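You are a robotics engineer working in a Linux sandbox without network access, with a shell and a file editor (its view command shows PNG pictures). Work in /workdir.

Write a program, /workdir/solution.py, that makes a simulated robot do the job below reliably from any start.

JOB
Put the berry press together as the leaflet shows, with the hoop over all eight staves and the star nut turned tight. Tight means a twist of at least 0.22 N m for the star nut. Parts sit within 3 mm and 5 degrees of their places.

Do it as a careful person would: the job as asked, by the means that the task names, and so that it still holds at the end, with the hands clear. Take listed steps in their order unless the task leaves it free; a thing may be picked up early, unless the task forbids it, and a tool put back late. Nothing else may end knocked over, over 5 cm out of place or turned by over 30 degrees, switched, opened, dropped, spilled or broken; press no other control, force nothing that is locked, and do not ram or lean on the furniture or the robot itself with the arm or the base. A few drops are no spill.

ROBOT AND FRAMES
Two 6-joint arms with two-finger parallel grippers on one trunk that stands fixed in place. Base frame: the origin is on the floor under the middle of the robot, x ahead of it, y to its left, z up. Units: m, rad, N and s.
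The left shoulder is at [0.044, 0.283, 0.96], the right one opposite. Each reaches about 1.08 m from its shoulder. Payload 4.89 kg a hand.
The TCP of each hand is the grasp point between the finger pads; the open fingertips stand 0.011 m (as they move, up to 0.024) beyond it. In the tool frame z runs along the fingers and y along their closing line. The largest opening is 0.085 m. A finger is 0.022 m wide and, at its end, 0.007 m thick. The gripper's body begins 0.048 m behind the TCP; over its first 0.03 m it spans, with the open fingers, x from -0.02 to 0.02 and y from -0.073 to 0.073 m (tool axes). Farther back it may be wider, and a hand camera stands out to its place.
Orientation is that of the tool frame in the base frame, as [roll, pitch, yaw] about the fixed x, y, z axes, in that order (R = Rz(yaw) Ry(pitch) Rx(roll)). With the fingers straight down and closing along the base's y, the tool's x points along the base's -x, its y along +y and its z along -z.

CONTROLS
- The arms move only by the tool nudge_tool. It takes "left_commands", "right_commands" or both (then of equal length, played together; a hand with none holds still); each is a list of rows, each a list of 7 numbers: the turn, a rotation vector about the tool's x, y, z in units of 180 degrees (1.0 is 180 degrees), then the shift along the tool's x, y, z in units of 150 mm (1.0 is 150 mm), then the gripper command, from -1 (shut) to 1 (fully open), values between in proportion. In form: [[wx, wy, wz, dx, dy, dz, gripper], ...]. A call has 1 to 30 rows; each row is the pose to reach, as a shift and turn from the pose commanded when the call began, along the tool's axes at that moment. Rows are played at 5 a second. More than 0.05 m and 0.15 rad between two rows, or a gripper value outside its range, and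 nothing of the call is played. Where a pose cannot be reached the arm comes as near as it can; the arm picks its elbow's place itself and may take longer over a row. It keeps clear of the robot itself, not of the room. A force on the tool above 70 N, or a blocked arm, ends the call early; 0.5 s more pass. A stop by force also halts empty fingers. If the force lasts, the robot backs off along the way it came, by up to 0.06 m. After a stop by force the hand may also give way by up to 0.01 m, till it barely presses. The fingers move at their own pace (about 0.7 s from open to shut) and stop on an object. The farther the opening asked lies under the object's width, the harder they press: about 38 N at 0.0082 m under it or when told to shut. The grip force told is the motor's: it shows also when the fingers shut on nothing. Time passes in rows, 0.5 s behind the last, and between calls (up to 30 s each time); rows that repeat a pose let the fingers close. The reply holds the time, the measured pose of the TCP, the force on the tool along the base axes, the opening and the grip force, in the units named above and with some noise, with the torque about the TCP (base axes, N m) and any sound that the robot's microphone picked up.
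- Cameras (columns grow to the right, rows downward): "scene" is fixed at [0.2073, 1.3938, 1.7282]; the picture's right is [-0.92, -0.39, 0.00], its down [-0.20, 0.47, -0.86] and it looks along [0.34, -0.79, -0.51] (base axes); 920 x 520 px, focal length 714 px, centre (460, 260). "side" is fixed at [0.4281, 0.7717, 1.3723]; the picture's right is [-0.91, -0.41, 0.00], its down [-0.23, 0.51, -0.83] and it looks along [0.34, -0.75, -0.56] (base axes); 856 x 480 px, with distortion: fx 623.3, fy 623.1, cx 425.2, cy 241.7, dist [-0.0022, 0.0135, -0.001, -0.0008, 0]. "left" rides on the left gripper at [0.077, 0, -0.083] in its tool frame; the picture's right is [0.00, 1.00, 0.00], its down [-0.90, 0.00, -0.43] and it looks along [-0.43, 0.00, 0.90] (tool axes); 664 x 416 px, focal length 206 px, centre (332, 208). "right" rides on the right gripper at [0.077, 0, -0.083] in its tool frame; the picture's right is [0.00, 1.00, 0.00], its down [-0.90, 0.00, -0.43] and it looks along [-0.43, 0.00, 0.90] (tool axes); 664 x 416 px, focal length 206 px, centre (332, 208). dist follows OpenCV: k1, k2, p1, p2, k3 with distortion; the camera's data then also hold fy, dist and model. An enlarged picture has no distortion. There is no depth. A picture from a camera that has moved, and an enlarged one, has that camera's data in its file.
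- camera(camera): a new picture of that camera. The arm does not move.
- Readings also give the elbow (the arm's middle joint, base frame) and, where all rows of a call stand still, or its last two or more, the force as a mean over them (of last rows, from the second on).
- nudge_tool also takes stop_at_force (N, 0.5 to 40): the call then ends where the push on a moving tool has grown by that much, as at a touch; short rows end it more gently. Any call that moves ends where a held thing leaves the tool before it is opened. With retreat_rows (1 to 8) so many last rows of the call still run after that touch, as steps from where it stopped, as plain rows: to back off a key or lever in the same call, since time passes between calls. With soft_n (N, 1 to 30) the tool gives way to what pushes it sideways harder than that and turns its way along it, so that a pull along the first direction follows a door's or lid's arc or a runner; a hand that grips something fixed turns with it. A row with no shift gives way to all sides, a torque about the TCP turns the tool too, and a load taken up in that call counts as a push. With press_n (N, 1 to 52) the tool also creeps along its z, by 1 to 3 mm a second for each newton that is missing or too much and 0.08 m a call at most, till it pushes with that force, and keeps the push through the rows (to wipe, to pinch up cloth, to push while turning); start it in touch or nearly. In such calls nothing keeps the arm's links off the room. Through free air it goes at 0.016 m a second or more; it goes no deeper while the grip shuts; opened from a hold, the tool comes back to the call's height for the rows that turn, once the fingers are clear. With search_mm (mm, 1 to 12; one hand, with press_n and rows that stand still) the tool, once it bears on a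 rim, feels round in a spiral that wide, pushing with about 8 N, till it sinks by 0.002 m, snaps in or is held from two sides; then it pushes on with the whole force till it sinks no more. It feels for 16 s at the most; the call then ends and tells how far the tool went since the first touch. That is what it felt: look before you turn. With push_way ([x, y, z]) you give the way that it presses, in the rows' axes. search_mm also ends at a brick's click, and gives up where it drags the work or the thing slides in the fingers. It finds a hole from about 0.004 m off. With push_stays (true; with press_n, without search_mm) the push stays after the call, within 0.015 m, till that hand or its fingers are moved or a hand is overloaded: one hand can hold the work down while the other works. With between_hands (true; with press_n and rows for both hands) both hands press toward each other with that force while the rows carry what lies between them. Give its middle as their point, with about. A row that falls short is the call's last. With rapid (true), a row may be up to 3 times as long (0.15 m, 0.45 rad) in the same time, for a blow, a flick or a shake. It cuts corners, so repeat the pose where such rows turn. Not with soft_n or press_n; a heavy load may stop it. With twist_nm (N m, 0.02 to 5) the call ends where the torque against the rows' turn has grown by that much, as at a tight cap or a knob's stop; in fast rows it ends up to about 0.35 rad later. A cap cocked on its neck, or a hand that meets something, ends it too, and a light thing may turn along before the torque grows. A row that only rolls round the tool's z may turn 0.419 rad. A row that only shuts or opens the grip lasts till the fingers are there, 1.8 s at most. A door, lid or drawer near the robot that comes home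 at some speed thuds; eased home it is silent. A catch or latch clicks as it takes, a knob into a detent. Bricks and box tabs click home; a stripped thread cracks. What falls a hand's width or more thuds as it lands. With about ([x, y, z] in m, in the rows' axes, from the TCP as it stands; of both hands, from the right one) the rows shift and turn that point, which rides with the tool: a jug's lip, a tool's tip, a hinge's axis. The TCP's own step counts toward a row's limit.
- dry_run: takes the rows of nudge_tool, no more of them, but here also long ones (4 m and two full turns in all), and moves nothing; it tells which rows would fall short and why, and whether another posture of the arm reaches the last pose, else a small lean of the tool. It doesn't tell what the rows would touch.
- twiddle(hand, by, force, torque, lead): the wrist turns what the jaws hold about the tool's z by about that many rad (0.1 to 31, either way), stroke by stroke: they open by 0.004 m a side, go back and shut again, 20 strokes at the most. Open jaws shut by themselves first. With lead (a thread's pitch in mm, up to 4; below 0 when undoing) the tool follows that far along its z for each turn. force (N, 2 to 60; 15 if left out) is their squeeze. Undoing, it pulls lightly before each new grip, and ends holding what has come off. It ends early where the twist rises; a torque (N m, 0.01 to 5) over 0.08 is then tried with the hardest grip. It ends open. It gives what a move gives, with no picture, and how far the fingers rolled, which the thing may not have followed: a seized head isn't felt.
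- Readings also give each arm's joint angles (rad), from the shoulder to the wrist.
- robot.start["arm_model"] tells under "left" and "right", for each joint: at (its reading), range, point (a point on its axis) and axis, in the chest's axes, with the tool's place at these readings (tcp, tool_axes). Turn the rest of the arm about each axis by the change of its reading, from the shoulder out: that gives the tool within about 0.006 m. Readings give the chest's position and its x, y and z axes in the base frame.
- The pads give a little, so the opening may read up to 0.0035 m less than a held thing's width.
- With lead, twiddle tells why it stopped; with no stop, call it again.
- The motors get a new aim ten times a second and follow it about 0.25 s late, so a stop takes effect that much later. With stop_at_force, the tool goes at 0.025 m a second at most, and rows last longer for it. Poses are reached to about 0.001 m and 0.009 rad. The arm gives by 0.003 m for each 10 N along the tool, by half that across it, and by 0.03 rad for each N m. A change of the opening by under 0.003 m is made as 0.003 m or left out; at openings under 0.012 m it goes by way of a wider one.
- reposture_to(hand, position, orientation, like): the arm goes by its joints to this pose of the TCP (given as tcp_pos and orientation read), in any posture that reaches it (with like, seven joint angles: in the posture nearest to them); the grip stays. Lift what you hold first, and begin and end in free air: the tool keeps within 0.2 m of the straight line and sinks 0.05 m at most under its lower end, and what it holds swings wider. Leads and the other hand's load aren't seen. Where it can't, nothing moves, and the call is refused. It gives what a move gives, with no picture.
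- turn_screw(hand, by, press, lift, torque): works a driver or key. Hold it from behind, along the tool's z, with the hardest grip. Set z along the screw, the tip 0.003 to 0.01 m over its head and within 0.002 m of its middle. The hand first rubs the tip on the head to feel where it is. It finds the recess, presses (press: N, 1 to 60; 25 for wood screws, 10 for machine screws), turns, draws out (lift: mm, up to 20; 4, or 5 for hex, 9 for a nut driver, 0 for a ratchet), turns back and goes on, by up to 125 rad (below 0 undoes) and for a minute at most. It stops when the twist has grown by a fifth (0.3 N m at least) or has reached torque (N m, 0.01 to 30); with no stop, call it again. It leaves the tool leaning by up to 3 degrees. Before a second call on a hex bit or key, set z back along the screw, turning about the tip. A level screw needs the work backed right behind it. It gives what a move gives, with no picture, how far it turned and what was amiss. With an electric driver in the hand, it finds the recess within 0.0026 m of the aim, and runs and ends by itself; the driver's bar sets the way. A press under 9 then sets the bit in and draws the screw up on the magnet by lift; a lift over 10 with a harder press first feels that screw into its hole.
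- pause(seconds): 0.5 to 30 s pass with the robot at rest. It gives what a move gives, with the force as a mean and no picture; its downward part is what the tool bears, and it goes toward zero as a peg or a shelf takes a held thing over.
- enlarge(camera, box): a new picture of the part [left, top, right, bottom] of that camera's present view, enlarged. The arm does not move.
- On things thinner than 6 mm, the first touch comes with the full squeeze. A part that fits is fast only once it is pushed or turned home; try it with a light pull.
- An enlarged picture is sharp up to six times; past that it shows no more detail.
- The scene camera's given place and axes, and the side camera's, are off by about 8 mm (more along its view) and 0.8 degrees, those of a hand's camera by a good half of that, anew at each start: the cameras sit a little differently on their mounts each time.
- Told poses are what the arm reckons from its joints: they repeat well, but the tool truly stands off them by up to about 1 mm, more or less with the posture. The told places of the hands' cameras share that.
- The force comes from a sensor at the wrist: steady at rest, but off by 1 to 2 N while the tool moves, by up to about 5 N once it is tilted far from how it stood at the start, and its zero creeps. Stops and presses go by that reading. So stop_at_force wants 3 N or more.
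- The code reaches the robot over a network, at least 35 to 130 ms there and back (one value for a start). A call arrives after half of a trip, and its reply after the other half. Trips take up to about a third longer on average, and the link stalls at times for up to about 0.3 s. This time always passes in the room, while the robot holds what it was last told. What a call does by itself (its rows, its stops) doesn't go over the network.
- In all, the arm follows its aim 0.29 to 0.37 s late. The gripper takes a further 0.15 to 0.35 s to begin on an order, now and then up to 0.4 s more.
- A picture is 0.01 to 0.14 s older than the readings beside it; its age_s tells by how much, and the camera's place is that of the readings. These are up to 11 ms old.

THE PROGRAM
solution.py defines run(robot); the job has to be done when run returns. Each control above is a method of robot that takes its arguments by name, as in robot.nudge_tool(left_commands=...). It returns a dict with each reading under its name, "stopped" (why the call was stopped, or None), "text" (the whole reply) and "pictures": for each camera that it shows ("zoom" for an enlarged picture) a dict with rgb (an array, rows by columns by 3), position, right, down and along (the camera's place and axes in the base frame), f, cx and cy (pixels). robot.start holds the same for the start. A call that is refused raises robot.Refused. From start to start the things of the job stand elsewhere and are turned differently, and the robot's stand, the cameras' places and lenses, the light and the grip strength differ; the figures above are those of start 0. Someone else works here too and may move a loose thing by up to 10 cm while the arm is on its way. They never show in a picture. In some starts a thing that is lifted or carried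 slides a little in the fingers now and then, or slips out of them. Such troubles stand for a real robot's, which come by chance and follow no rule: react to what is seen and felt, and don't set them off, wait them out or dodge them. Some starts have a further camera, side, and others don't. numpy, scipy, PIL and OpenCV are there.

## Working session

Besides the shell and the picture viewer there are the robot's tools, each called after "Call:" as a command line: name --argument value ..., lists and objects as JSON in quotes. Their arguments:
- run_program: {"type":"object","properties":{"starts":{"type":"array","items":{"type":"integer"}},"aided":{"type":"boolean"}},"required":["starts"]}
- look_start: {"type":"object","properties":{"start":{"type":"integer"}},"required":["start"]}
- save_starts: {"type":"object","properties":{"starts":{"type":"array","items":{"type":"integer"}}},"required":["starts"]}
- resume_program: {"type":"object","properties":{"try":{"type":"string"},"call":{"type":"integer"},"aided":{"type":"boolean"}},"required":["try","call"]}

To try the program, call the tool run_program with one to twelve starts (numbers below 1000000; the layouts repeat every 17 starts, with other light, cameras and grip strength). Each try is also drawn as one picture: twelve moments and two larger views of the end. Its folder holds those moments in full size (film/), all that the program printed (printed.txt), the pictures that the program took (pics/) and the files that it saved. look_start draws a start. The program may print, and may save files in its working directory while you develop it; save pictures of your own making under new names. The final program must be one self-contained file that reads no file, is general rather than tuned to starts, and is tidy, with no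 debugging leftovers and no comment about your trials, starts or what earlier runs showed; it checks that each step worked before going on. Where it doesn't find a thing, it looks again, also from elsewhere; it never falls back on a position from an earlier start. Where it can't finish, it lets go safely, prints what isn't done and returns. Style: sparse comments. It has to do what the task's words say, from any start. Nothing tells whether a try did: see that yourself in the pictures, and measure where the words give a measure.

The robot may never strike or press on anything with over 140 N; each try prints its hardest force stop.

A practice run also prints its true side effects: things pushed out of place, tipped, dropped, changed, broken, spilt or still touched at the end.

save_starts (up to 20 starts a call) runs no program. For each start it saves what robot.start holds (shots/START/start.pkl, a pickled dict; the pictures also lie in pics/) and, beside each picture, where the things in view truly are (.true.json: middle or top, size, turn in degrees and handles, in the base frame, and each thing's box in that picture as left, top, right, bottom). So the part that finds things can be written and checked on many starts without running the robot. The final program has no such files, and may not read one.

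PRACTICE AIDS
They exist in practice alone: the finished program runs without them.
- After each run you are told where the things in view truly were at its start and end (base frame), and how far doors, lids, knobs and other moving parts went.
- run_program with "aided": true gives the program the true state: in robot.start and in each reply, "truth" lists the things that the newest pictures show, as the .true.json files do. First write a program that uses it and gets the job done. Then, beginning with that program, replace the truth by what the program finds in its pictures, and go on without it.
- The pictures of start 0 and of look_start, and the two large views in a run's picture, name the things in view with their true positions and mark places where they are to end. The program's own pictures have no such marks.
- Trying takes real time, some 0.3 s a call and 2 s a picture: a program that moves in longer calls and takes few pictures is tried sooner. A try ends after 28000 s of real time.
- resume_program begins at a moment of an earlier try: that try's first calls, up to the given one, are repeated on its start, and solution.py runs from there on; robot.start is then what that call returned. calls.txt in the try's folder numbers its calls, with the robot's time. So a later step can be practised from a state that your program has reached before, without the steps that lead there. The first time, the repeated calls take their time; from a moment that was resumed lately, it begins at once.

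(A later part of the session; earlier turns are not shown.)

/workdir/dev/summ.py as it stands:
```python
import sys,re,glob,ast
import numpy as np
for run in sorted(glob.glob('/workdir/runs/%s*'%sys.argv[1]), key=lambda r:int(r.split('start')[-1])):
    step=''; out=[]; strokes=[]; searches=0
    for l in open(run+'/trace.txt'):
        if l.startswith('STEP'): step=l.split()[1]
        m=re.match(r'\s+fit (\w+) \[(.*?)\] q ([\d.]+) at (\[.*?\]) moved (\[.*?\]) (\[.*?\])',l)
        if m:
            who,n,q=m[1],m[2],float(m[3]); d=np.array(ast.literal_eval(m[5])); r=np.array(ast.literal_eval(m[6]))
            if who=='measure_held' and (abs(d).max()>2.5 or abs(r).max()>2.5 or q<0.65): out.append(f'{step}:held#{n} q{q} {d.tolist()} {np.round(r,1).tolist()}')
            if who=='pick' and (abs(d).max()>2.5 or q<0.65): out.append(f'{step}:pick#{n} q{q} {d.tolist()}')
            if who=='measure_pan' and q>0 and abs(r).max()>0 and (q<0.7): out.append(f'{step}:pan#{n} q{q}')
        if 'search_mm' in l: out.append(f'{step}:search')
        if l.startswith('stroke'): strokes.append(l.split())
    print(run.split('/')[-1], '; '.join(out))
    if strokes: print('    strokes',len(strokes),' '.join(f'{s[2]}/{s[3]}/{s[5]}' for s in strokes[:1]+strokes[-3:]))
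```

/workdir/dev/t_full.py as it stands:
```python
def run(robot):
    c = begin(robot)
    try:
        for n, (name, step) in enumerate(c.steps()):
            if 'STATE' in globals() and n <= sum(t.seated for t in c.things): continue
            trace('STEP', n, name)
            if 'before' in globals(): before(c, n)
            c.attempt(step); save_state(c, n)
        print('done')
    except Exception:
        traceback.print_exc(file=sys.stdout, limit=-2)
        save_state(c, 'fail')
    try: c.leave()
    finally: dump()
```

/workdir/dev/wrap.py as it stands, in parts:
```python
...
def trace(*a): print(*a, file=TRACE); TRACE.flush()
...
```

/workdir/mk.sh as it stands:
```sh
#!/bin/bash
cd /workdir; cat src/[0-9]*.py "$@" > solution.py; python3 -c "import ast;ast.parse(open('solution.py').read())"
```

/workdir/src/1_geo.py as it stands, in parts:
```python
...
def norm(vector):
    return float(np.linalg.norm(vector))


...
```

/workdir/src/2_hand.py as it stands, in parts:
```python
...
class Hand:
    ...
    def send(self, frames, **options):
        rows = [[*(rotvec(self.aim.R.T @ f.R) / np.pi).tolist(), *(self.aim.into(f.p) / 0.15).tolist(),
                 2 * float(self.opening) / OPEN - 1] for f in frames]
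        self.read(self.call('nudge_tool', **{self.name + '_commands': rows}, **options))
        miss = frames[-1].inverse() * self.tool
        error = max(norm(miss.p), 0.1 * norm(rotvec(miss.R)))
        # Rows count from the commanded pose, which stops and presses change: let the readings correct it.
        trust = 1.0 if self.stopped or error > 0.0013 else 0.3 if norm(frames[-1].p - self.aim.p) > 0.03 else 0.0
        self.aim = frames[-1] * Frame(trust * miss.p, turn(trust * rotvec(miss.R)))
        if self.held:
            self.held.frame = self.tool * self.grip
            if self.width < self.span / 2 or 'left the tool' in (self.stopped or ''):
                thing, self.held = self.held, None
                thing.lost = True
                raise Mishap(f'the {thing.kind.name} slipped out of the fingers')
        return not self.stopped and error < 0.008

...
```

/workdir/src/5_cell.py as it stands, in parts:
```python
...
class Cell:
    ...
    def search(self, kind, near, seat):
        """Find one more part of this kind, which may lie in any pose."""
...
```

Call:
run_program --starts '[200,201,202,203,204,205,206,207,208,209,210,211]'

```text
start 200: the program ran to its end; ended at 861 s after 463 calls; force stops 0; side effects: none; picture: runs/029_start200/film.png
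truly, at the start (base frame, m): oak stave middle [0.717, 0.29, 0.79], turned -90.0 degrees; oak stave middle [0.763, 0.29, 0.79], turned -90.0 degrees; oak stave middle [0.809, 0.29, 0.79], turned -90.0 degrees; oak stave middle [0.855, 0.29, 0.79], turned -90.0 degrees; oak stave middle [0.717, 0.22, 0.79], turned -90.0 degrees; oak stave middle [0.763, 0.22, 0.79], turned -90.0 degrees; oak stave middle [0.809, 0.22, 0.79], turned -90.0 degrees; oak stave middle [0.855, 0.22, 0.79], turned -90.0 degrees; drain plate middle [0.688, 0.417, 0.751], turned -40.0 degrees; basket hoop middle [0.898, -0.209, 0.75], turned -112.0 degrees; pressing plate middle [0.954, 0.219, 0.771], turned -10.0 degrees; oak block middle [0.655, 0.045, 0.75], turned 107.0 degrees; oak block middle [0.697, -0.169, 0.75], turned 18.0 degrees; thrust collar middle [0.705, -0.283, 0.748], turned 81.0 degrees; star nut middle [0.752, -0.401, 0.752], turned -53.0 degrees; press pan middle [0.805, 0.05, 0.839], turned -90.0 degrees
truly, at the end (base frame, m): oak stave middle [0.816, -0.006, 0.825], turned 0.0 degrees; oak stave middle [0.855, 0.09, 0.825], turned -45.0 degrees; oak stave middle [0.872, 0.05, 0.825], turned -90.0 degrees; oak stave middle [0.856, 0.01, 0.825], turned 45.0 degrees; oak stave middle [0.816, 0.106, 0.825], turned 0.0 degrees; oak stave middle [0.776, 0.011, 0.825], turned -45.0 degrees; oak stave middle [0.776, 0.089, 0.825], turned 45.0 degrees; oak stave middle [0.76, 0.05, 0.825], turned -90.0 degrees; drain plate middle [0.816, 0.05, 0.791], turned -71.0 degrees; basket hoop middle [0.816, 0.05, 0.864], turned -91.0 degrees; pressing plate middle [0.816, 0.05, 0.833], turned -30.0 degrees; oak block middle [0.816, 0.049, 0.874], turned 107.0 degrees; oak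 block middle [0.816, 0.051, 0.894], turned 28.0 degrees; thrust collar middle [0.815, 0.05, 0.912], turned 100.0 degrees; star nut middle [0.816, 0.05, 0.932], turned -78.0 degrees
done

start 201: the program ran to its end; ended at 962 s after 520 calls; force stops 0; side effects: none; picture: runs/029_start201/film.png
truly, at the start (base frame, m): oak stave middle [0.717, 0.29, 0.79], turned -90.0 degrees; oak stave middle [0.763, 0.29, 0.79], turned -90.0 degrees; oak stave middle [0.809, 0.29, 0.79], turned -90.0 degrees; oak stave middle [0.855, 0.29, 0.79], turned -90.0 degrees; oak stave middle [0.717, 0.22, 0.79], turned -90.0 degrees; oak stave middle [0.763, 0.22, 0.79], turned -90.0 degrees; oak stave middle [0.809, 0.22, 0.79], turned -90.0 degrees; oak stave middle [0.855, 0.22, 0.79], turned -90.0 degrees; drain plate middle [0.646, 0.209, 0.751], turned 94.0 degrees; basket hoop middle [0.862, -0.143, 0.75], turned -101.0 degrees; pressing plate middle [0.752, 0.422, 0.771], turned -153.0 degrees; oak block middle [0.654, -0.158, 0.75], turned 129.0 degrees; oak block middle [0.664, -0.294, 0.75], turned -25.0 degrees; thrust collar middle [0.73, -0.171, 0.748], turned -97.0 degrees; star nut middle [0.79, -0.284, 0.752], turned 169.0 degrees; press pan middle [0.805, 0.05, 0.839], turned -90.0 degrees
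truly, at the end (base frame, m): oak stave middle [0.816, -0.006, 0.825], turned 0.0 degrees; oak stave middle [0.855, 0.09, 0.825], turned -45.0 degrees; oak stave middle [0.856, 0.01, 0.825], turned 45.0 degrees; oak stave middle [0.872, 0.05, 0.825], turned -90.0 degrees; oak stave middle [0.816, 0.106, 0.825], turned 0.0 degrees; oak stave middle [0.776, 0.011, 0.825], turned -45.0 degrees; oak stave middle [0.76, 0.05, 0.825], turned -90.0 degrees; oak stave middle [0.776, 0.089, 0.825], turned 45.0 degrees; drain plate middle [0.816, 0.051, 0.791], turned 92.0 degrees; basket hoop middle [0.817, 0.051, 0.864], turned -91.0 degrees; pressing plate middle [0.816, 0.05, 0.833], turned -179.0 degrees; oak block middle [0.816, 0.05, 0.874], turned 139.0 degrees; oak block middle [0.816, 0.05, 0.894], turned 17.0 degrees; thrust collar middle [0.815, 0.05, 0.912], turned -86.0 degrees; star nut middle [0.816, 0.05, 0.932], turned 162.0 degrees
the oak stave slipped out of the fingers; trying again
the oak block slipped out of the fingers; trying again
done

start 202: the program ran to its end; ended at 1219 s after 590 calls; force stops 0; side effects: none; picture: runs/029_start202/film.png
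truly, at the start (base frame, m): oak stave middle [0.717, 0.34, 0.79], turned -90.0 degrees; oak stave middle [0.763, 0.34, 0.79], turned -90.0 degrees; oak stave middle [0.809, 0.34, 0.79], turned -90.0 degrees; oak stave middle [0.855, 0.34, 0.79], turned -90.0 degrees; oak stave middle [0.717, 0.27, 0.79], turned -90.0 degrees; oak stave middle [0.763, 0.27, 0.79], turned -90.0 degrees; oak stave middle [0.809, 0.27, 0.79], turned -90.0 degrees; oak stave middle [0.855, 0.27, 0.79], turned -90.0 degrees; drain plate middle [0.692, 0.494, 0.751], turned 92.0 degrees; basket hoop middle [0.782, -0.109, 0.75], turned -136.0 degrees; pressing plate middle [0.949, 0.424, 0.771], turned -13.0 degrees; oak block middle [0.639, -0.334, 0.75], turned 55.0 degrees; oak block middle [0.628, -0.212, 0.75], turned -77.0 degrees; thrust collar middle [0.633, -0.065, 0.748], turned -37.0 degrees; star nut middle [0.751, -0.309, 0.752], turned -50.0 degrees
truly, at the end (base frame, m): oak stave middle [0.855, 0.14, 0.825], turned -45.0 degrees; oak stave middle [0.816, 0.044, 0.825], turned 0.0 degrees; oak stave middle [0.856, 0.06, 0.825], turned 45.0 degrees; oak stave middle [0.872, 0.1, 0.825], turned -90.0 degrees; oak stave middle [0.776, 0.06, 0.825], turned -45.0 degrees; oak stave middle [0.816, 0.156, 0.825], turned 0.0 degrees; oak stave middle [0.76, 0.1, 0.825], turned -90.0 degrees; oak stave middle [0.776, 0.14, 0.825], turned 45.0 degrees; drain plate middle [0.815, 0.1, 0.791], turned 58.0 degrees; basket hoop middle [0.817, 0.1, 0.864], turned -125.0 degrees; pressing plate middle [0.816, 0.1, 0.833], turned -32.0 degrees; oak block middle [0.816, 0.1, 0.894], turned 103.0 degrees; oak block middle [0.816, 0.1, 0.874], turned -57.0 degrees; thrust collar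 middle [0.816, 0.1, 0.912], turned -27.0 degrees; star nut middle [0.816, 0.1, 0.932], turned 49.0 degrees
the pressing plate slipped out of the fingers; trying again
the oak block was no longer where it had been seen; trying again
the star nut slipped out of the fingers; trying again
done

start 203: the program ran to its end; ended at 871 s after 464 calls; force stops 0; side effects: none; picture: runs/029_start203/film.png
truly, at the start (base frame, m): oak stave middle [0.667, 0.24, 0.79], turned -90.0 degrees; oak stave middle [0.713, 0.24, 0.79], turned -90.0 degrees; oak stave middle [0.759, 0.24, 0.79], turned -90.0 degrees; oak stave middle [0.805, 0.24, 0.79], turned -90.0 degrees; oak stave middle [0.667, 0.17, 0.79], turned -90.0 degrees; oak stave middle [0.713, 0.17, 0.79], turned -90.0 degrees; oak stave middle [0.759, 0.17, 0.79], turned -90.0 degrees; oak stave middle [0.805, 0.17, 0.79], turned -90.0 degrees; drain plate middle [0.591, 0.249, 0.751], turned 8.0 degrees; basket hoop middle [0.827, -0.188, 0.75], turned -167.0 degrees; pressing plate middle [0.877, 0.479, 0.771], turned 75.0 degrees; oak block middle [0.674, -0.25, 0.75], turned 125.0 degrees; oak block middle [0.651, -0.165, 0.75], turned 152.0 degrees; thrust collar middle [0.641, -0.379, 0.748], turned -152.0 degrees; star nut middle [0.971, -0.316, 0.752], turned 23.0 degrees; press pan middle [0.755, 0.0, 0.839], turned -90.0 degrees
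truly, at the end (base frame, m): oak stave middle [0.822, 0.0, 0.825], turned -90.0 degrees; oak stave middle [0.805, -0.04, 0.825], turned 45.0 degrees; oak stave middle [0.805, 0.04, 0.825], turned -45.0 degrees; oak stave middle [0.766, -0.056, 0.825], turned 0.0 degrees; oak stave middle [0.766, 0.056, 0.825], turned 0.0 degrees; oak stave middle [0.726, -0.039, 0.825], turned -45.0 degrees; oak stave middle [0.71, 0.0, 0.825], turned -90.0 degrees; oak stave middle [0.726, 0.039, 0.825], turned 45.0 degrees; drain plate middle [0.766, 0.0, 0.791], turned -12.0 degrees; basket hoop middle [0.765, -0.001, 0.864], turned -147.0 degrees; pressing plate middle [0.767, 0.0, 0.833], turned 47.0 degrees; oak block middle [0.765, 0.0, 0.894], turned 144.0 degrees; oak block middle [0.766, -0.001, 0.874], turned -168.0 degrees; thrust collar middle [0.766, -0.001, 0.912], turned -122.0 degrees; star nut middle [0.766, 0.0, 0.932], turned -15.0 degrees
done

start 204: the program ran to its end; ended at 845 s after 466 calls; force stops 0; side effects: none; picture: runs/029_start204/film.png
truly, at the start (base frame, m): oak stave middle [0.667, 0.29, 0.79], turned -90.0 degrees; oak stave middle [0.713, 0.29, 0.79], turned -90.0 degrees; oak stave middle [0.759, 0.29, 0.79], turned -90.0 degrees; oak stave middle [0.805, 0.29, 0.79], turned -90.0 degrees; oak stave middle [0.667, 0.22, 0.79], turned -90.0 degrees; oak stave middle [0.713, 0.22, 0.79], turned -90.0 degrees; oak stave middle [0.759, 0.22, 0.79], turned -90.0 degrees; oak stave middle [0.805, 0.22, 0.79], turned -90.0 degrees; drain plate middle [0.584, 0.129, 0.751], turned 10.0 degrees; basket hoop middle [0.857, -0.194, 0.75], turned -98.0 degrees; pressing plate middle [0.903, 0.385, 0.771], turned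 -136.0 degrees; oak block middle [0.669, -0.128, 0.75], turned 21.0 degrees; oak block middle [0.665, -0.426, 0.75], turned 178.0 degrees; thrust collar middle [0.764, -0.408, 0.748], turned 79.0 degrees; star nut middle [0.652, -0.251, 0.752], turned -138.0 degrees; press pan middle [0.755, 0.05, 0.839], turned -90.0 degrees
truly, at the end (base frame, m): oak stave middle [0.806, 0.011, 0.825], turned 45.0 degrees; oak stave middle [0.806, 0.09, 0.825], turned -45.0 degrees; oak stave middle [0.822, 0.05, 0.825], turned -90.0 degrees; oak stave middle [0.766, -0.006, 0.825], turned 0.0 degrees; oak stave middle [0.766, 0.106, 0.825], turned 0.0 degrees; oak stave middle [0.726, 0.011, 0.825], turned -45.0 degrees; oak stave middle [0.726, 0.09, 0.825], turned 45.0 degrees; oak stave middle [0.71, 0.05, 0.825], turned -90.0 degrees; drain plate middle [0.766, 0.051, 0.791], turned 4.0 degrees; basket hoop middle [0.766, 0.051, 0.864], turned -77.0 degrees; pressing plate middle [0.767, 0.05, 0.833], turned -178.0 degrees; oak block middle [0.765, 0.05, 0.874], turned 34.0 degrees; oak block middle [0.765, 0.051, 0.894], turned -153.0 degrees; thrust collar middle [0.766, 0.051, 0.912], turned 108.0 degrees; star nut middle [0.766, 0.05, 0.932], turned -152.0 degrees
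done
the left arm stopped on its way

start 205: the program ran to its end; ended at 897 s after 487 calls; force stops 0; side effects: none; picture: runs/029_start205/film.png
truly, at the start (base frame, m): oak stave middle [0.617, 0.29, 0.79], turned -90.0 degrees; oak stave middle [0.663, 0.29, 0.79], turned -90.0 degrees; oak stave middle [0.709, 0.29, 0.79], turned -90.0 degrees; oak stave middle [0.755, 0.29, 0.79], turned -90.0 degrees; oak stave middle [0.617, 0.22, 0.79], turned -90.0 degrees; oak stave middle [0.663, 0.22, 0.79], turned -90.0 degrees; oak stave middle [0.709, 0.22, 0.79], turned -90.0 degrees; oak stave middle [0.755, 0.22, 0.79], turned -90.0 degrees; drain plate middle [0.668, 0.477, 0.751], turned -107.0 degrees; basket hoop middle [0.731, -0.212, 0.75], turned -17.0 degrees; pressing plate middle [0.928, 0.319, 0.771], turned -71.0 degrees; oak block middle [0.558, -0.292, 0.75], turned 95.0 degrees; oak block middle [0.541, -0.102, 0.75], turned 96.0 degrees; thrust collar middle [0.619, -0.37, 0.748], turned -83.0 degrees; star nut middle [0.69, -0.4, 0.752], turned -104.0 degrees; press pan middle [0.705, 0.05, 0.839], turned -90.0 degrees
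truly, at the end (base frame, m): oak stave middle [0.755, 0.01, 0.825], turned 45.0 degrees; oak stave middle [0.772, 0.05, 0.825], turned -90.0 degrees; oak stave middle [0.716, -0.006, 0.825], turned 0.0 degrees; oak stave middle [0.755, 0.09, 0.825], turned -45.0 degrees; oak stave middle [0.716, 0.106, 0.825], turned 0.0 degrees; oak stave middle [0.676, 0.011, 0.825], turned -45.0 degrees; oak stave middle [0.676, 0.089, 0.825], turned 45.0 degrees; oak stave middle [0.66, 0.05, 0.825], turned -90.0 degrees; drain plate middle [0.716, 0.05, 0.791], turned -147.0 degrees; basket hoop middle [0.715, 0.05, 0.864], turned 5.0 degrees; pressing plate middle [0.716, 0.05, 0.833], turned -88.0 degrees; oak block middle [0.715, 0.051, 0.894], turned 126.0 degrees; oak block middle [0.716, 0.05, 0.874], turned 105.0 degrees; thrust collar middle [0.717, 0.05, 0.912], turned -44.0 degrees; star nut middle [0.716, 0.05, 0.932], turned -79.0 degrees
the star nut slipped out of the fingers; trying again
done

start 206: the program ran to its end; ended at 1251 s after 635 calls; force stops 0; side effects: none; picture: runs/029_start206/film.png
truly, at the start (base frame, m): oak stave middle [0.767, 0.24, 0.79], turned -90.0 degrees; oak stave middle [0.813, 0.24, 0.79], turned -90.0 degrees; oak stave middle [0.859, 0.24, 0.79], turned -90.0 degrees; oak stave middle [0.905, 0.24, 0.79], turned -90.0 degrees; oak stave middle [0.767, 0.17, 0.79], turned -90.0 degrees; oak stave middle [0.813, 0.17, 0.79], turned -90.0 degrees; oak stave middle [0.859, 0.17, 0.79], turned -90.0 degrees; oak stave middle [0.905, 0.17, 0.79], turned -90.0 degrees; drain plate middle [0.763, 0.36, 0.751], turned -178.0 degrees; basket hoop middle [0.918, -0.192, 0.75], turned -108.0 degrees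; pressing plate middle [1.027, 0.342, 0.771], turned -79.0 degrees; oak block middle [0.749, -0.371, 0.75], turned 75.0 degrees; oak block middle [0.708, -0.248, 0.75], turned 42.0 degrees; thrust collar middle [0.992, -0.329, 0.748], turned 134.0 degrees; star nut middle [0.719, -0.15, 0.752], turned 132.0 degrees
truly, at the end (base frame, m): oak stave middle [0.905, 0.04, 0.825], turned -45.0 degrees; oak stave middle [0.922, 0.0, 0.825], turned -90.0 degrees; oak stave middle [0.866, 0.056, 0.825], turned 0.0 degrees; oak stave middle [0.866, -0.056, 0.825], turned 0.0 degrees; oak stave middle [0.905, -0.04, 0.825], turned -135.0 degrees; oak stave middle [0.826, -0.039, 0.825], turned -45.0 degrees; oak stave middle [0.826, 0.039, 0.825], turned 45.0 degrees; oak stave middle [0.81, 0.0, 0.825], turned -90.0 degrees; drain plate middle [0.866, 0.0, 0.791], turned 152.0 degrees; basket hoop middle [0.867, 0.0, 0.864], turned -88.0 degrees; pressing plate middle [0.865, 0.0, 0.833], turned -87.0 degrees; oak block middle [0.866, 0.0, 0.894], turned 105.0 degrees; oak block middle [0.866, -0.001, 0.874], turned 64.0 degrees; thrust collar middle [0.866, 0.0, 0.912], turned 154.0 degrees; star nut middle [0.866, 0.0, 0.932], turned 90.0 degrees
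the oak stave slipped out of the fingers; trying again
the fingers missed the oak stave; trying again
done

start 207: the program ran to its end; ended at 876 s after 469 calls; force stops 0; side effects: none; picture: runs/029_start207/film.png
truly, at the start (base frame, m): oak stave middle [0.567, 0.39, 0.79], turned -90.0 degrees; oak stave middle [0.613, 0.39, 0.79], turned -90.0 degrees; oak stave middle [0.659, 0.39, 0.79], turned -90.0 degrees; oak stave middle [0.705, 0.39, 0.79], turned -90.0 degrees; oak stave middle [0.567, 0.32, 0.79], turned -90.0 degrees; oak stave middle [0.613, 0.32, 0.79], turned -90.0 degrees; oak stave middle [0.659, 0.32, 0.79], turned -90.0 degrees; oak stave middle [0.705, 0.32, 0.79], turned -90.0 degrees; drain plate middle [0.539, 0.524, 0.751], turned -37.0 degrees; basket hoop middle [0.698, -0.096, 0.75], turned 145.0 degrees; pressing plate middle [0.706, 0.583, 0.771], turned 18.0 degrees; oak block middle [0.481, -0.17, 0.75], turned -97.0 degrees; oak block middle [0.522, -0.357, 0.75], turned 127.0 degrees; thrust collar middle [0.679, -0.232, 0.748], turned -93.0 degrees; star nut middle [0.682, -0.328, 0.752], turned 71.0 degrees; press pan middle [0.655, 0.15, 0.839], turned -90.0 degrees
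truly, at the end (base frame, m): oak stave middle [0.705, 0.19, 0.825], turned -45.0 degrees; oak stave middle [0.666, 0.094, 0.825], turned 0.0 degrees; oak stave middle [0.705, 0.11, 0.825], turned 45.0 degrees; oak stave middle [0.722, 0.15, 0.825], turned -90.0 degrees; oak stave middle [0.626, 0.11, 0.825], turned 135.0 degrees; oak stave middle [0.666, 0.206, 0.825], turned 180.0 degrees; oak stave middle [0.626, 0.19, 0.825], turned 45.0 degrees; oak stave middle [0.61, 0.15, 0.825], turned -90.0 degrees; drain plate middle [0.666, 0.15, 0.791], turned -96.0 degrees; basket hoop middle [0.666, 0.15, 0.864], turned 165.0 degrees; pressing plate middle [0.666, 0.151, 0.833], turned -23.0 degrees; oak block middle [0.666, 0.15, 0.874], turned -76.0 degrees; oak block middle [0.666, 0.15, 0.894], turned -173.0 degrees; thrust collar middle [0.666, 0.15, 0.912], turned -63.0 degrees; star nut middle [0.666, 0.15, 0.932], turned 57.0 degrees
done

start 208: the program ran to its end; ended at 833 s after 462 calls; force stops 0; side effects: none; picture: runs/029_start208/film.png
truly, at the start (base frame, m): oak stave middle [0.617, 0.24, 0.79], turned -90.0 degrees; oak stave middle [0.663, 0.24, 0.79], turned -90.0 degrees; oak stave middle [0.709, 0.24, 0.79], turned -90.0 degrees; oak stave middle [0.755, 0.24, 0.79], turned -90.0 degrees; oak stave middle [0.617, 0.17, 0.79], turned -90.0 degrees; oak stave middle [0.663, 0.17, 0.79], turned -90.0 degrees; oak stave middle [0.709, 0.17, 0.79], turned -90.0 degrees; oak stave middle [0.755, 0.17, 0.79], turned -90.0 degrees; drain plate middle [0.601, 0.373, 0.751], turned -44.0 degrees; basket hoop middle [0.774, -0.221, 0.75], turned 99.0 degrees; pressing plate middle [0.79, 0.356, 0.771], turned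 86.0 degrees; oak block middle [0.54, -0.04, 0.75], turned 60.0 degrees; oak block middle [0.546, -0.235, 0.75], turned 98.0 degrees; thrust collar middle [0.621, -0.13, 0.748], turned 168.0 degrees; star nut middle [0.639, -0.34, 0.752], turned 143.0 degrees; press pan middle [0.705, 0.0, 0.839], turned -90.0 degrees
truly, at the end (base frame, m): oak stave middle [0.756, -0.04, 0.825], turned 45.0 degrees; oak stave middle [0.772, 0.0, 0.825], turned -90.0 degrees; oak stave middle [0.716, -0.056, 0.825], turned 0.0 degrees; oak stave middle [0.756, 0.04, 0.825], turned -45.0 degrees; oak stave middle [0.716, 0.056, 0.825], turned 0.0 degrees; oak stave middle [0.676, -0.04, 0.825], turned -45.0 degrees; oak stave middle [0.676, 0.039, 0.825], turned 45.0 degrees; oak stave middle [0.66, 0.0, 0.825], turned -90.0 degrees; drain plate middle [0.716, 0.0, 0.791], turned -75.0 degrees; basket hoop middle [0.716, 0.0, 0.864], turned 119.0 degrees; pressing plate middle [0.716, 0.0, 0.833], turned 49.0 degrees; oak block middle [0.716, 0.001, 0.894], turned 50.0 degrees; oak block middle [0.716, 0.0, 0.874], turned 98.0 degrees; thrust collar middle [0.716, 0.0, 0.912], turned 163.0 degrees; star nut middle [0.716, 0.0, 0.932], turned 157.0 degrees
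done

start 209: the program ran to its end; ended at 978 s after 521 calls; force stops 0; side effects: none; picture: runs/029_start209/film.png
truly, at the start (base frame, m): oak stave middle [0.667, 0.29, 0.79], turned -90.0 degrees; oak stave middle [0.713, 0.29, 0.79], turned -90.0 degrees; oak stave middle [0.759, 0.29, 0.79], turned -90.0 degrees; oak stave middle [0.805, 0.29, 0.79], turned -90.0 degrees; oak stave middle [0.667, 0.22, 0.79], turned -90.0 degrees; oak stave middle [0.713, 0.22, 0.79], turned -90.0 degrees; oak stave middle [0.759, 0.22, 0.79], turned -90.0 degrees; oak stave middle [0.805, 0.22, 0.79], turned -90.0 degrees; drain plate middle [0.825, 0.486, 0.751], turned 64.0 degrees; basket hoop middle [0.87, -0.143, 0.75], turned 96.0 degrees; pressing plate middle [0.952, 0.25, 0.771], turned 84.0 degrees; oak block middle [0.658, -0.105, 0.75], turned -17.0 degrees; oak block middle [0.615, -0.433, 0.75], turned 111.0 degrees; thrust collar middle [0.834, -0.274, 0.748], turned 114.0 degrees; star nut middle [0.663, -0.321, 0.752], turned -4.0 degrees; press pan middle [0.755, 0.05, 0.839], turned -90.0 degrees
truly, at the end (base frame, m): oak stave middle [0.822, 0.05, 0.825], turned -90.0 degrees; oak stave middle [0.806, 0.01, 0.825], turned 45.0 degrees; oak stave middle [0.805, 0.09, 0.825], turned -45.0 degrees; oak stave middle [0.766, -0.006, 0.825], turned 0.0 degrees; oak stave middle [0.766, 0.106, 0.825], turned 0.0 degrees; oak stave middle [0.726, 0.011, 0.825], turned -45.0 degrees; oak stave middle [0.727, 0.09, 0.825], turned 45.0 degrees; oak stave middle [0.71, 0.05, 0.825], turned -90.0 degrees; drain plate middle [0.767, 0.05, 0.791], turned 25.0 degrees; basket hoop middle [0.766, 0.05, 0.864], turned 98.0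 degrees; pressing plate middle [0.765, 0.05, 0.833], turned 62.0 degrees; oak block middle [0.766, 0.049, 0.874], turned -17.0 degrees; oak block middle [0.765, 0.049, 0.894], turned 154.0 degrees; thrust collar middle [0.765, 0.05, 0.912], turned 125.0 degrees; star nut middle [0.766, 0.05, 0.932], turned -31.0 degrees
the hoop slipped out of the fingers; trying again
the thrust collar slipped out of the fingers; trying again
done

start 210: the program ran to its end; ended at 986 s after 514 calls; force stops 0; side effects: none; picture: runs/029_start210/film.png
truly, at the start (base frame, m): oak stave middle [0.717, 0.34, 0.79], turned -90.0 degrees; oak stave middle [0.763, 0.34, 0.79], turned -90.0 degrees; oak stave middle [0.809, 0.34, 0.79], turned -90.0 degrees; oak stave middle [0.855, 0.34, 0.79], turned -90.0 degrees; oak stave middle [0.717, 0.27, 0.79], turned -90.0 degrees; oak stave middle [0.763, 0.27, 0.79], turned -90.0 degrees; oak stave middle [0.809, 0.27, 0.79], turned -90.0 degrees; oak stave middle [0.855, 0.27, 0.79], turned -90.0 degrees; drain plate middle [0.763, 0.505, 0.751], turned -176.0 degrees; basket hoop middle [0.755, -0.098, 0.75], turned -79.0 degrees; pressing plate middle [0.953, 0.399, 0.771], turned -1.0 degrees; oak block middle [0.647, 0.055, 0.75], turned 145.0 degrees; oak block middle [0.668, -0.303, 0.75], turned -34.0 degrees; thrust collar middle [0.658, -0.227, 0.748], turned -110.0 degrees; star nut middle [0.962, -0.38, 0.752], turned 173.0 degrees; press pan middle [0.805, 0.1, 0.839], turned -90.0 degrees
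truly, at the end (base frame, m): oak stave middle [0.855, 0.06, 0.825], turned 45.0 degrees; oak stave middle [0.872, 0.1, 0.825], turned -90.0 degrees; oak stave middle [0.856, 0.14, 0.825], turned -45.0 degrees; oak stave middle [0.816, 0.044, 0.825], turned 0.0 degrees; oak stave middle [0.776, 0.061, 0.825], turned -45.0 degrees; oak stave middle [0.816, 0.156, 0.825], turned 0.0 degrees; oak stave middle [0.76, 0.1, 0.825], turned -90.0 degrees; oak stave middle [0.776, 0.139, 0.825], turned 45.0 degrees; drain plate middle [0.815, 0.1, 0.791], turned 149.0 degrees; basket hoop middle [0.816, 0.1, 0.864], turned -69.0 degrees; pressing plate middle [0.815, 0.1, 0.833], turned -21.0 degrees; oak block middle [0.815, 0.1, 0.874], turned 155.0 degrees; oak block middle [0.815, 0.1, 0.894], turned 35.0 degrees; thrust collar middle [0.816, 0.1, 0.912], turned -90.0 degrees; star nut middle [0.816, 0.1, 0.932], turned -4.0 degrees
the star nut slipped out of the fingers; trying again
done

start 211: the program ran to its end; ended at 930 s after 484 calls; force stops 0; side effects: none; picture: runs/029_start211/film.png
truly, at the start (base frame, m): oak stave middle [0.667, 0.29, 0.79], turned -90.0 degrees; oak stave middle [0.713, 0.29, 0.79], turned -90.0 degrees; oak stave middle [0.759, 0.29, 0.79], turned -90.0 degrees; oak stave middle [0.805, 0.29, 0.79], turned -90.0 degrees; oak stave middle [0.667, 0.22, 0.79], turned -90.0 degrees; oak stave middle [0.713, 0.22, 0.79], turned -90.0 degrees; oak stave middle [0.759, 0.22, 0.79], turned -90.0 degrees; oak stave middle [0.805, 0.22, 0.79], turned -90.0 degrees; drain plate middle [0.619, 0.403, 0.751], turned -128.0 degrees; basket hoop middle [0.746, -0.222, 0.75], turned -3.0 degrees; pressing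 plate middle [0.89, 0.449, 0.771], turned -175.0 degrees; oak block middle [0.561, -0.124, 0.75], turned -125.0 degrees; oak block middle [0.677, -0.419, 0.75], turned 124.0 degrees; thrust collar middle [0.578, -0.395, 0.748], turned 171.0 degrees; star nut middle [0.862, -0.343, 0.752], turned 105.0 degrees
truly, at the end (base frame, m): oak stave middle [0.805, 0.01, 0.825], turned 45.0 degrees; oak stave middle [0.766, -0.006, 0.825], turned 0.0 degrees; oak stave middle [0.822, 0.05, 0.825], turned -90.0 degrees; oak stave middle [0.805, 0.09, 0.825], turned -45.0 degrees; oak stave middle [0.766, 0.106, 0.825], turned 0.0 degrees; oak stave middle [0.726, 0.011, 0.825], turned -45.0 degrees; oak stave middle [0.726, 0.09, 0.825], turned 45.0 degrees; oak stave middle [0.71, 0.05, 0.825], turned -90.0 degrees; drain plate middle [0.766, 0.049, 0.791], turned -158.0 degrees; basket hoop middle [0.766, 0.05, 0.864], turned 19.0 degrees; pressing plate middle [0.765, 0.05, 0.833], turned 158.0 degrees; oak block middle [0.766, 0.05, 0.874], turned -125.0 degrees; oak block middle [0.766, 0.05, 0.894], turned 154.0 degrees; thrust collar middle [0.766, 0.051, 0.912], turned -159.0 degrees; star nut middle [0.766, 0.05, 0.932], turned 89.0 degrees
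the pressing plate was no longer where it had been seen; trying again
done
```

```bash
cd /workdir; for s in 201 202 205 206 209 210; do echo == $s; grep -B2 "MISHAP" runs/029_start$s/trace.txt | grep -v "^--" | grep -v "   fit" | sed -E 's/err .* F \[/F [/; s/ T \[[^]]*\]//; s/, /,/g' | cut -c1-210; done; echo; tail -4 runs/029_start204/trace.txt | cut -c1-400
```

```text
== 201
162 l take/lift t 284.8 n 5 at [855.0,226.1,868.3] F [-0.1,1.1,-0.4] w 8.1    
163 l set_part/insert t 288.4 n 13 at [807.1,178.2,942.0] F [0.3,1.5,-0.5] w 8.1    
164 l MISHAP the oak stave slipped out of the fingers at [783.1,139.0,932.5] stopped in row 6 (left hand): the held thing left the tool; the commanded pose is now the measured one
287 r shut_on/jaws t 512.5 n 5 at [658.7,-295.2,765.5] F [-0.3,-0.8,1.1] w 49.6    
288 r take/lift t 514.1 n 5 at [658.7,-295.2,795.0] F [0.0,-0.5,-0.3] w 49.6    
289 r MISHAP the oak block slipped out of the fingers at [658.5,-295.1,994.7] stopped in row 7 (right hand): the held thing left the tool; the commanded pose is now the measured one
== 202
220 l pick/take t 414.7 n 7 at [943.3,423.2,806.5] F [-0.1,-2.2,1.5] w 45.6 {'stop_at_force': 8}   
221 l shut_on/jaws t 417.1 n 5 at [943.3,423.1,806.5] F [0.5,-1.8,1.5] w 25.7    
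222 l MISHAP the pressing plate slipped out of the fingers at [942.8,423.4,837.1] stopped in row 5 (left hand): the held thing left the tool; the commanded pose is now the measured one
349 r shut_on/jaws t 668.3 n 5 at [747.7,-306.8,770.6] F [0.3,1.9,-0.3] w 52.9    
350 r take/lift t 670.2 n 5 at [747.6,-306.9,800.3] F [0.6,1.8,-1.1] w 52.9    
351 r MISHAP the star nut slipped out of the fingers at [782.0,-93.7,1002.2] stopped in row 13 (right hand): the held thing left the tool; the commanded pose is now the measured one
== 205
297 r shut_on/jaws t 521.0 n 5 at [686.5,-398.4,770.2] F [-1.0,0.1,0.8] w 51.9    
298 r take/lift t 522.7 n 5 at [686.1,-398.6,800.1] F [0.5,-0.2,0.3] w 51.9    
299 r MISHAP the star nut slipped out of the fingers at [686.0,-398.4,960.2] stopped in row 5 (right hand): the held thing left the tool; the commanded pose is now the measured one
== 206
129 l shut_on/jaws t 239.8 n 5 at [859.4,246.6,838.1] F [0.7,0.4,0.7] w 8.1    
130 l take/lift t 241.4 n 5 at [859.3,246.5,868.1] F [0.9,0.3,-0.2] w 8.1    
131 l MISHAP the oak stave slipped out of the fingers at [770.2,210.7,932.9] stopped in row 6 (left hand): the held thing left the tool; the commanded pose is now the measured one
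== 209
199 r shut_on/jaws t 352.3 n 5 at [874.4,-203.7,768.7] F [0.1,-0.8,0.8] w 19.3    
200 r take/lift t 353.9 n 5 at [874.6,-203.6,798.6] F [0.2,0.0,-2.4] w 19.3    
201 r MISHAP the hoop slipped out of the fingers at [874.1,-203.4,933.1] stopped in row 5 (right hand): the held thing left the tool; the commanded pose is now the measured one
307 r pick/take t 558.4 n 7 at [828.0,-273.7,769.0] F [-0.2,-0.6,0.3] w 52.7 {'stop_at_force': 8}   
308 r shut_on/jaws t 560.5 n 5 at [828.1,-273.7,769.3] F [0.1,-0.5,0.9] w 33.7    
309 r MISHAP the thrust collar slipped out of the fingers at [828.2,-274.1,798.9] stopped in row 5 (right hand): the held thing left the tool; the commanded pose is now the measured one
== 210
298 r shut_on/jaws t 533.4 n 5 at [957.7,-381.7,770.0] F [-0.6,1.7,0.6] w 53.6    
299 r take/lift t 535.1 n 5 at [957.6,-381.6,800.1] F [0.3,1.5,-0.7] w 53.6    
300 r MISHAP the star nut slipped out of the fingers at [856.2,-48.6,1001.0] stopped in row 17 (right hand): the held thing left the tool; the commanded pose is now the measured one

   fit nut_gap [106] q 0.91 at [767.2, 50.7, 919.3] moved [-0.0, -0.1, -1.0] [0.0, 0.0, -0.27]
gap -0.4
465 l attempt/screw_down t 841.4 n 4 at [763.4, 48.4, 999.9] err [-0.2, 0.8, -0.7] [-0.16, 0.16, -0.6] F [-1.2, 0.9, -2.3] T [-0.03, -0.29, -0.08] w 62.4    
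466 l leave/park t 845.5 n 17 at [427.0, 564.7, 1120.3] err [7.0, 4.7, 0.2] [-0.22, 0.38, -0.71] F [-0.3, -0.5, -0.7] T [0.07, -0.09, 0.02] w 62.4   NOT OK 
```

```bash
cd /workdir; grep -h "NOT OK" runs/029_*/trace.txt runs/019_*/trace.txt runs/017_*/trace.txt | grep -v "stopped in" | cut -c1-150 | head -20; echo; grep -h "NOT OK" runs/029_*/trace.txt | grep "stopped in" | awk '{print $3}' | sort | uniq -c; python3 - <<'E'
import re,glob,ast,numpy as np
big=[]
for f in glob.glob('/workdir/runs/029_*/trace.txt'):
    for l in open(f):
        m=re.search(r'^(\d+) (\w) (\S+) t (\S+) n (\d+) at (\[.*?\]) err (\[.*?\])',l)
        if m and 'stopped' not in l and 'search' not in l:
            e=np.linalg.norm(ast.literal_eval(m[7]))
            if e>2.0: big.append((round(e,1),f[-13:-10],m[1],m[3],m[5],m[6],m[7]))
big.sort(reverse=True); print(len(big))
for b in big[:14]: print(*b)
E
python3 dev/summ.py 029 | cut -c1-400
```

```text
466 l leave/park t 845.5 n 17 at [427.0, 564.7, 1120.3] err [7.0, 4.7, 0.2] [-0.22, 0.38, -0.71] F [-0.3, -0.5, -0.7] T [0.07, -0.09, 0.02] w 62.4   N
229 l insert/lower t 430.0 n 3 at [858.7, 2.2, 867.5] err [-1.8, 0.7, -32.8] [0.07, 0.34, 1.75] F [7.5, -1.5, 4.4] T [0.12, 0.01, 0.05] w 26.0 {'press

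     37 insert/lower
      6 stand_up/put_down
320
8.4 204 466 leave/park 17 [427.0, 564.7, 1120.3] [7.0, 4.7, 0.2]
6.7 201 520 leave/park 18 [424.7, 564.6, 1118.7] [4.8, 4.5, -1.4]
4.7 211 189 vantage/park 24 [424.1, 562.0, 1121.0] [4.0, 2.2, 1.1]
4.5 200 463 leave/park 18 [423.3, 562.3, 1122.1] [3.2, 2.3, 2.1]
4.1 202 92 set_part/insert 3 [872.5, 107.3, 900.9] [0.2, 0.1, -4.1]
4.0 201 239 vantage/park 19 [418.3, -558.4, 1123.4] [-1.6, 1.5, 3.3]
3.9 211 121 insert/lower 9 [759.1, -5.6, 874.2] [0.4, 0.3, 3.9]
3.9 208 207 insert/lower 9 [731.1, -58.0, 881.5] [0.5, -0.4, 3.8]
3.9 204 363 attempt/screw_down 2 [769.3, 58.6, 953.6] [1.3, 3.6, -0.7]
3.9 203 171 set_part/insert 3 [720.4, 34.2, 900.6] [-0.1, 0.1, -3.9]
3.9 202 138 insert/lower 9 [808.9, 155.8, 874.3] [-0.1, 0.2, 3.9]
3.8 209 57 set_part/insert 10 [758.2, 53.1, 979.3] [0.0, 0.1, -3.8]
3.8 209 55 insert/lower 9 [758.2, 53.0, 812.1] [0.5, -0.1, 3.8]
3.8 209 521 leave/park 17 [417.7, 557.4, 1122.1] [-2.1, -2.5, 2.0]
029_start200 
029_start201 1:held#23 q0.66 [-0.1, 0.0, -4.2] [0.1, -0.2, 0.0]; 2:pick#25 q0.64 [-0.8, -0.0, -0.1]
029_start202 4:held#33 q0.98 [-0.0, 1.5, -3.7] [0.3, 0.0, 0.0]; 13:pick#86 q0.0 [0.0, 0.0, 0.0]
029_start203 11:search
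029_start204 2:held#25 q0.95 [-0.1, 1.4, -5.6] [0.4, 0.0, 0.0]; 7:held#45 q0.99 [-0.2, 1.8, -5.5] [0.5, 0.0, -0.0]
029_start205 
029_start206 5:held#37 q1.0 [-0.1, 1.2, -4.0] [0.4, 0.1, 0.0]; 6:held#50 q0.39 [0.1, 0.2, 0.7] [-0.1, -0.0, 0.0]; 6:held#66 q0.58 [-0.3, -0.1, 4.3] [-0.0, 0.1, 0.0]; 8:held#89 q0.93 [-0.2, 0.8, -4.2] [0.1, 0.1, -0.0]; 11:search
029_start207 
029_start208 
029_start209 2:held#25 q0.89 [0.2, -0.9, -6.8] [-0.4, -0.3, 0.0]; 5:held#37 q1.0 [-0.1, 2.1, -8.1] [0.8, -0.0, -0.0]; 13:held#87 q0.86 [3.2, -0.2, -0.3] [-0.1, -0.9, 0.0]
029_start210 
029_start211 11:pick#64 q0.1 [-0.3, 1.0, -0.0]
```

```bash
cd /workdir; sed -i 's/return not self.stopped and error < 0.008/return not self.stopped and error < 0.012/' src/2_hand.py; ./mk.sh dev/wrap.py dev/t_full.py
```

```text
(no output)
```

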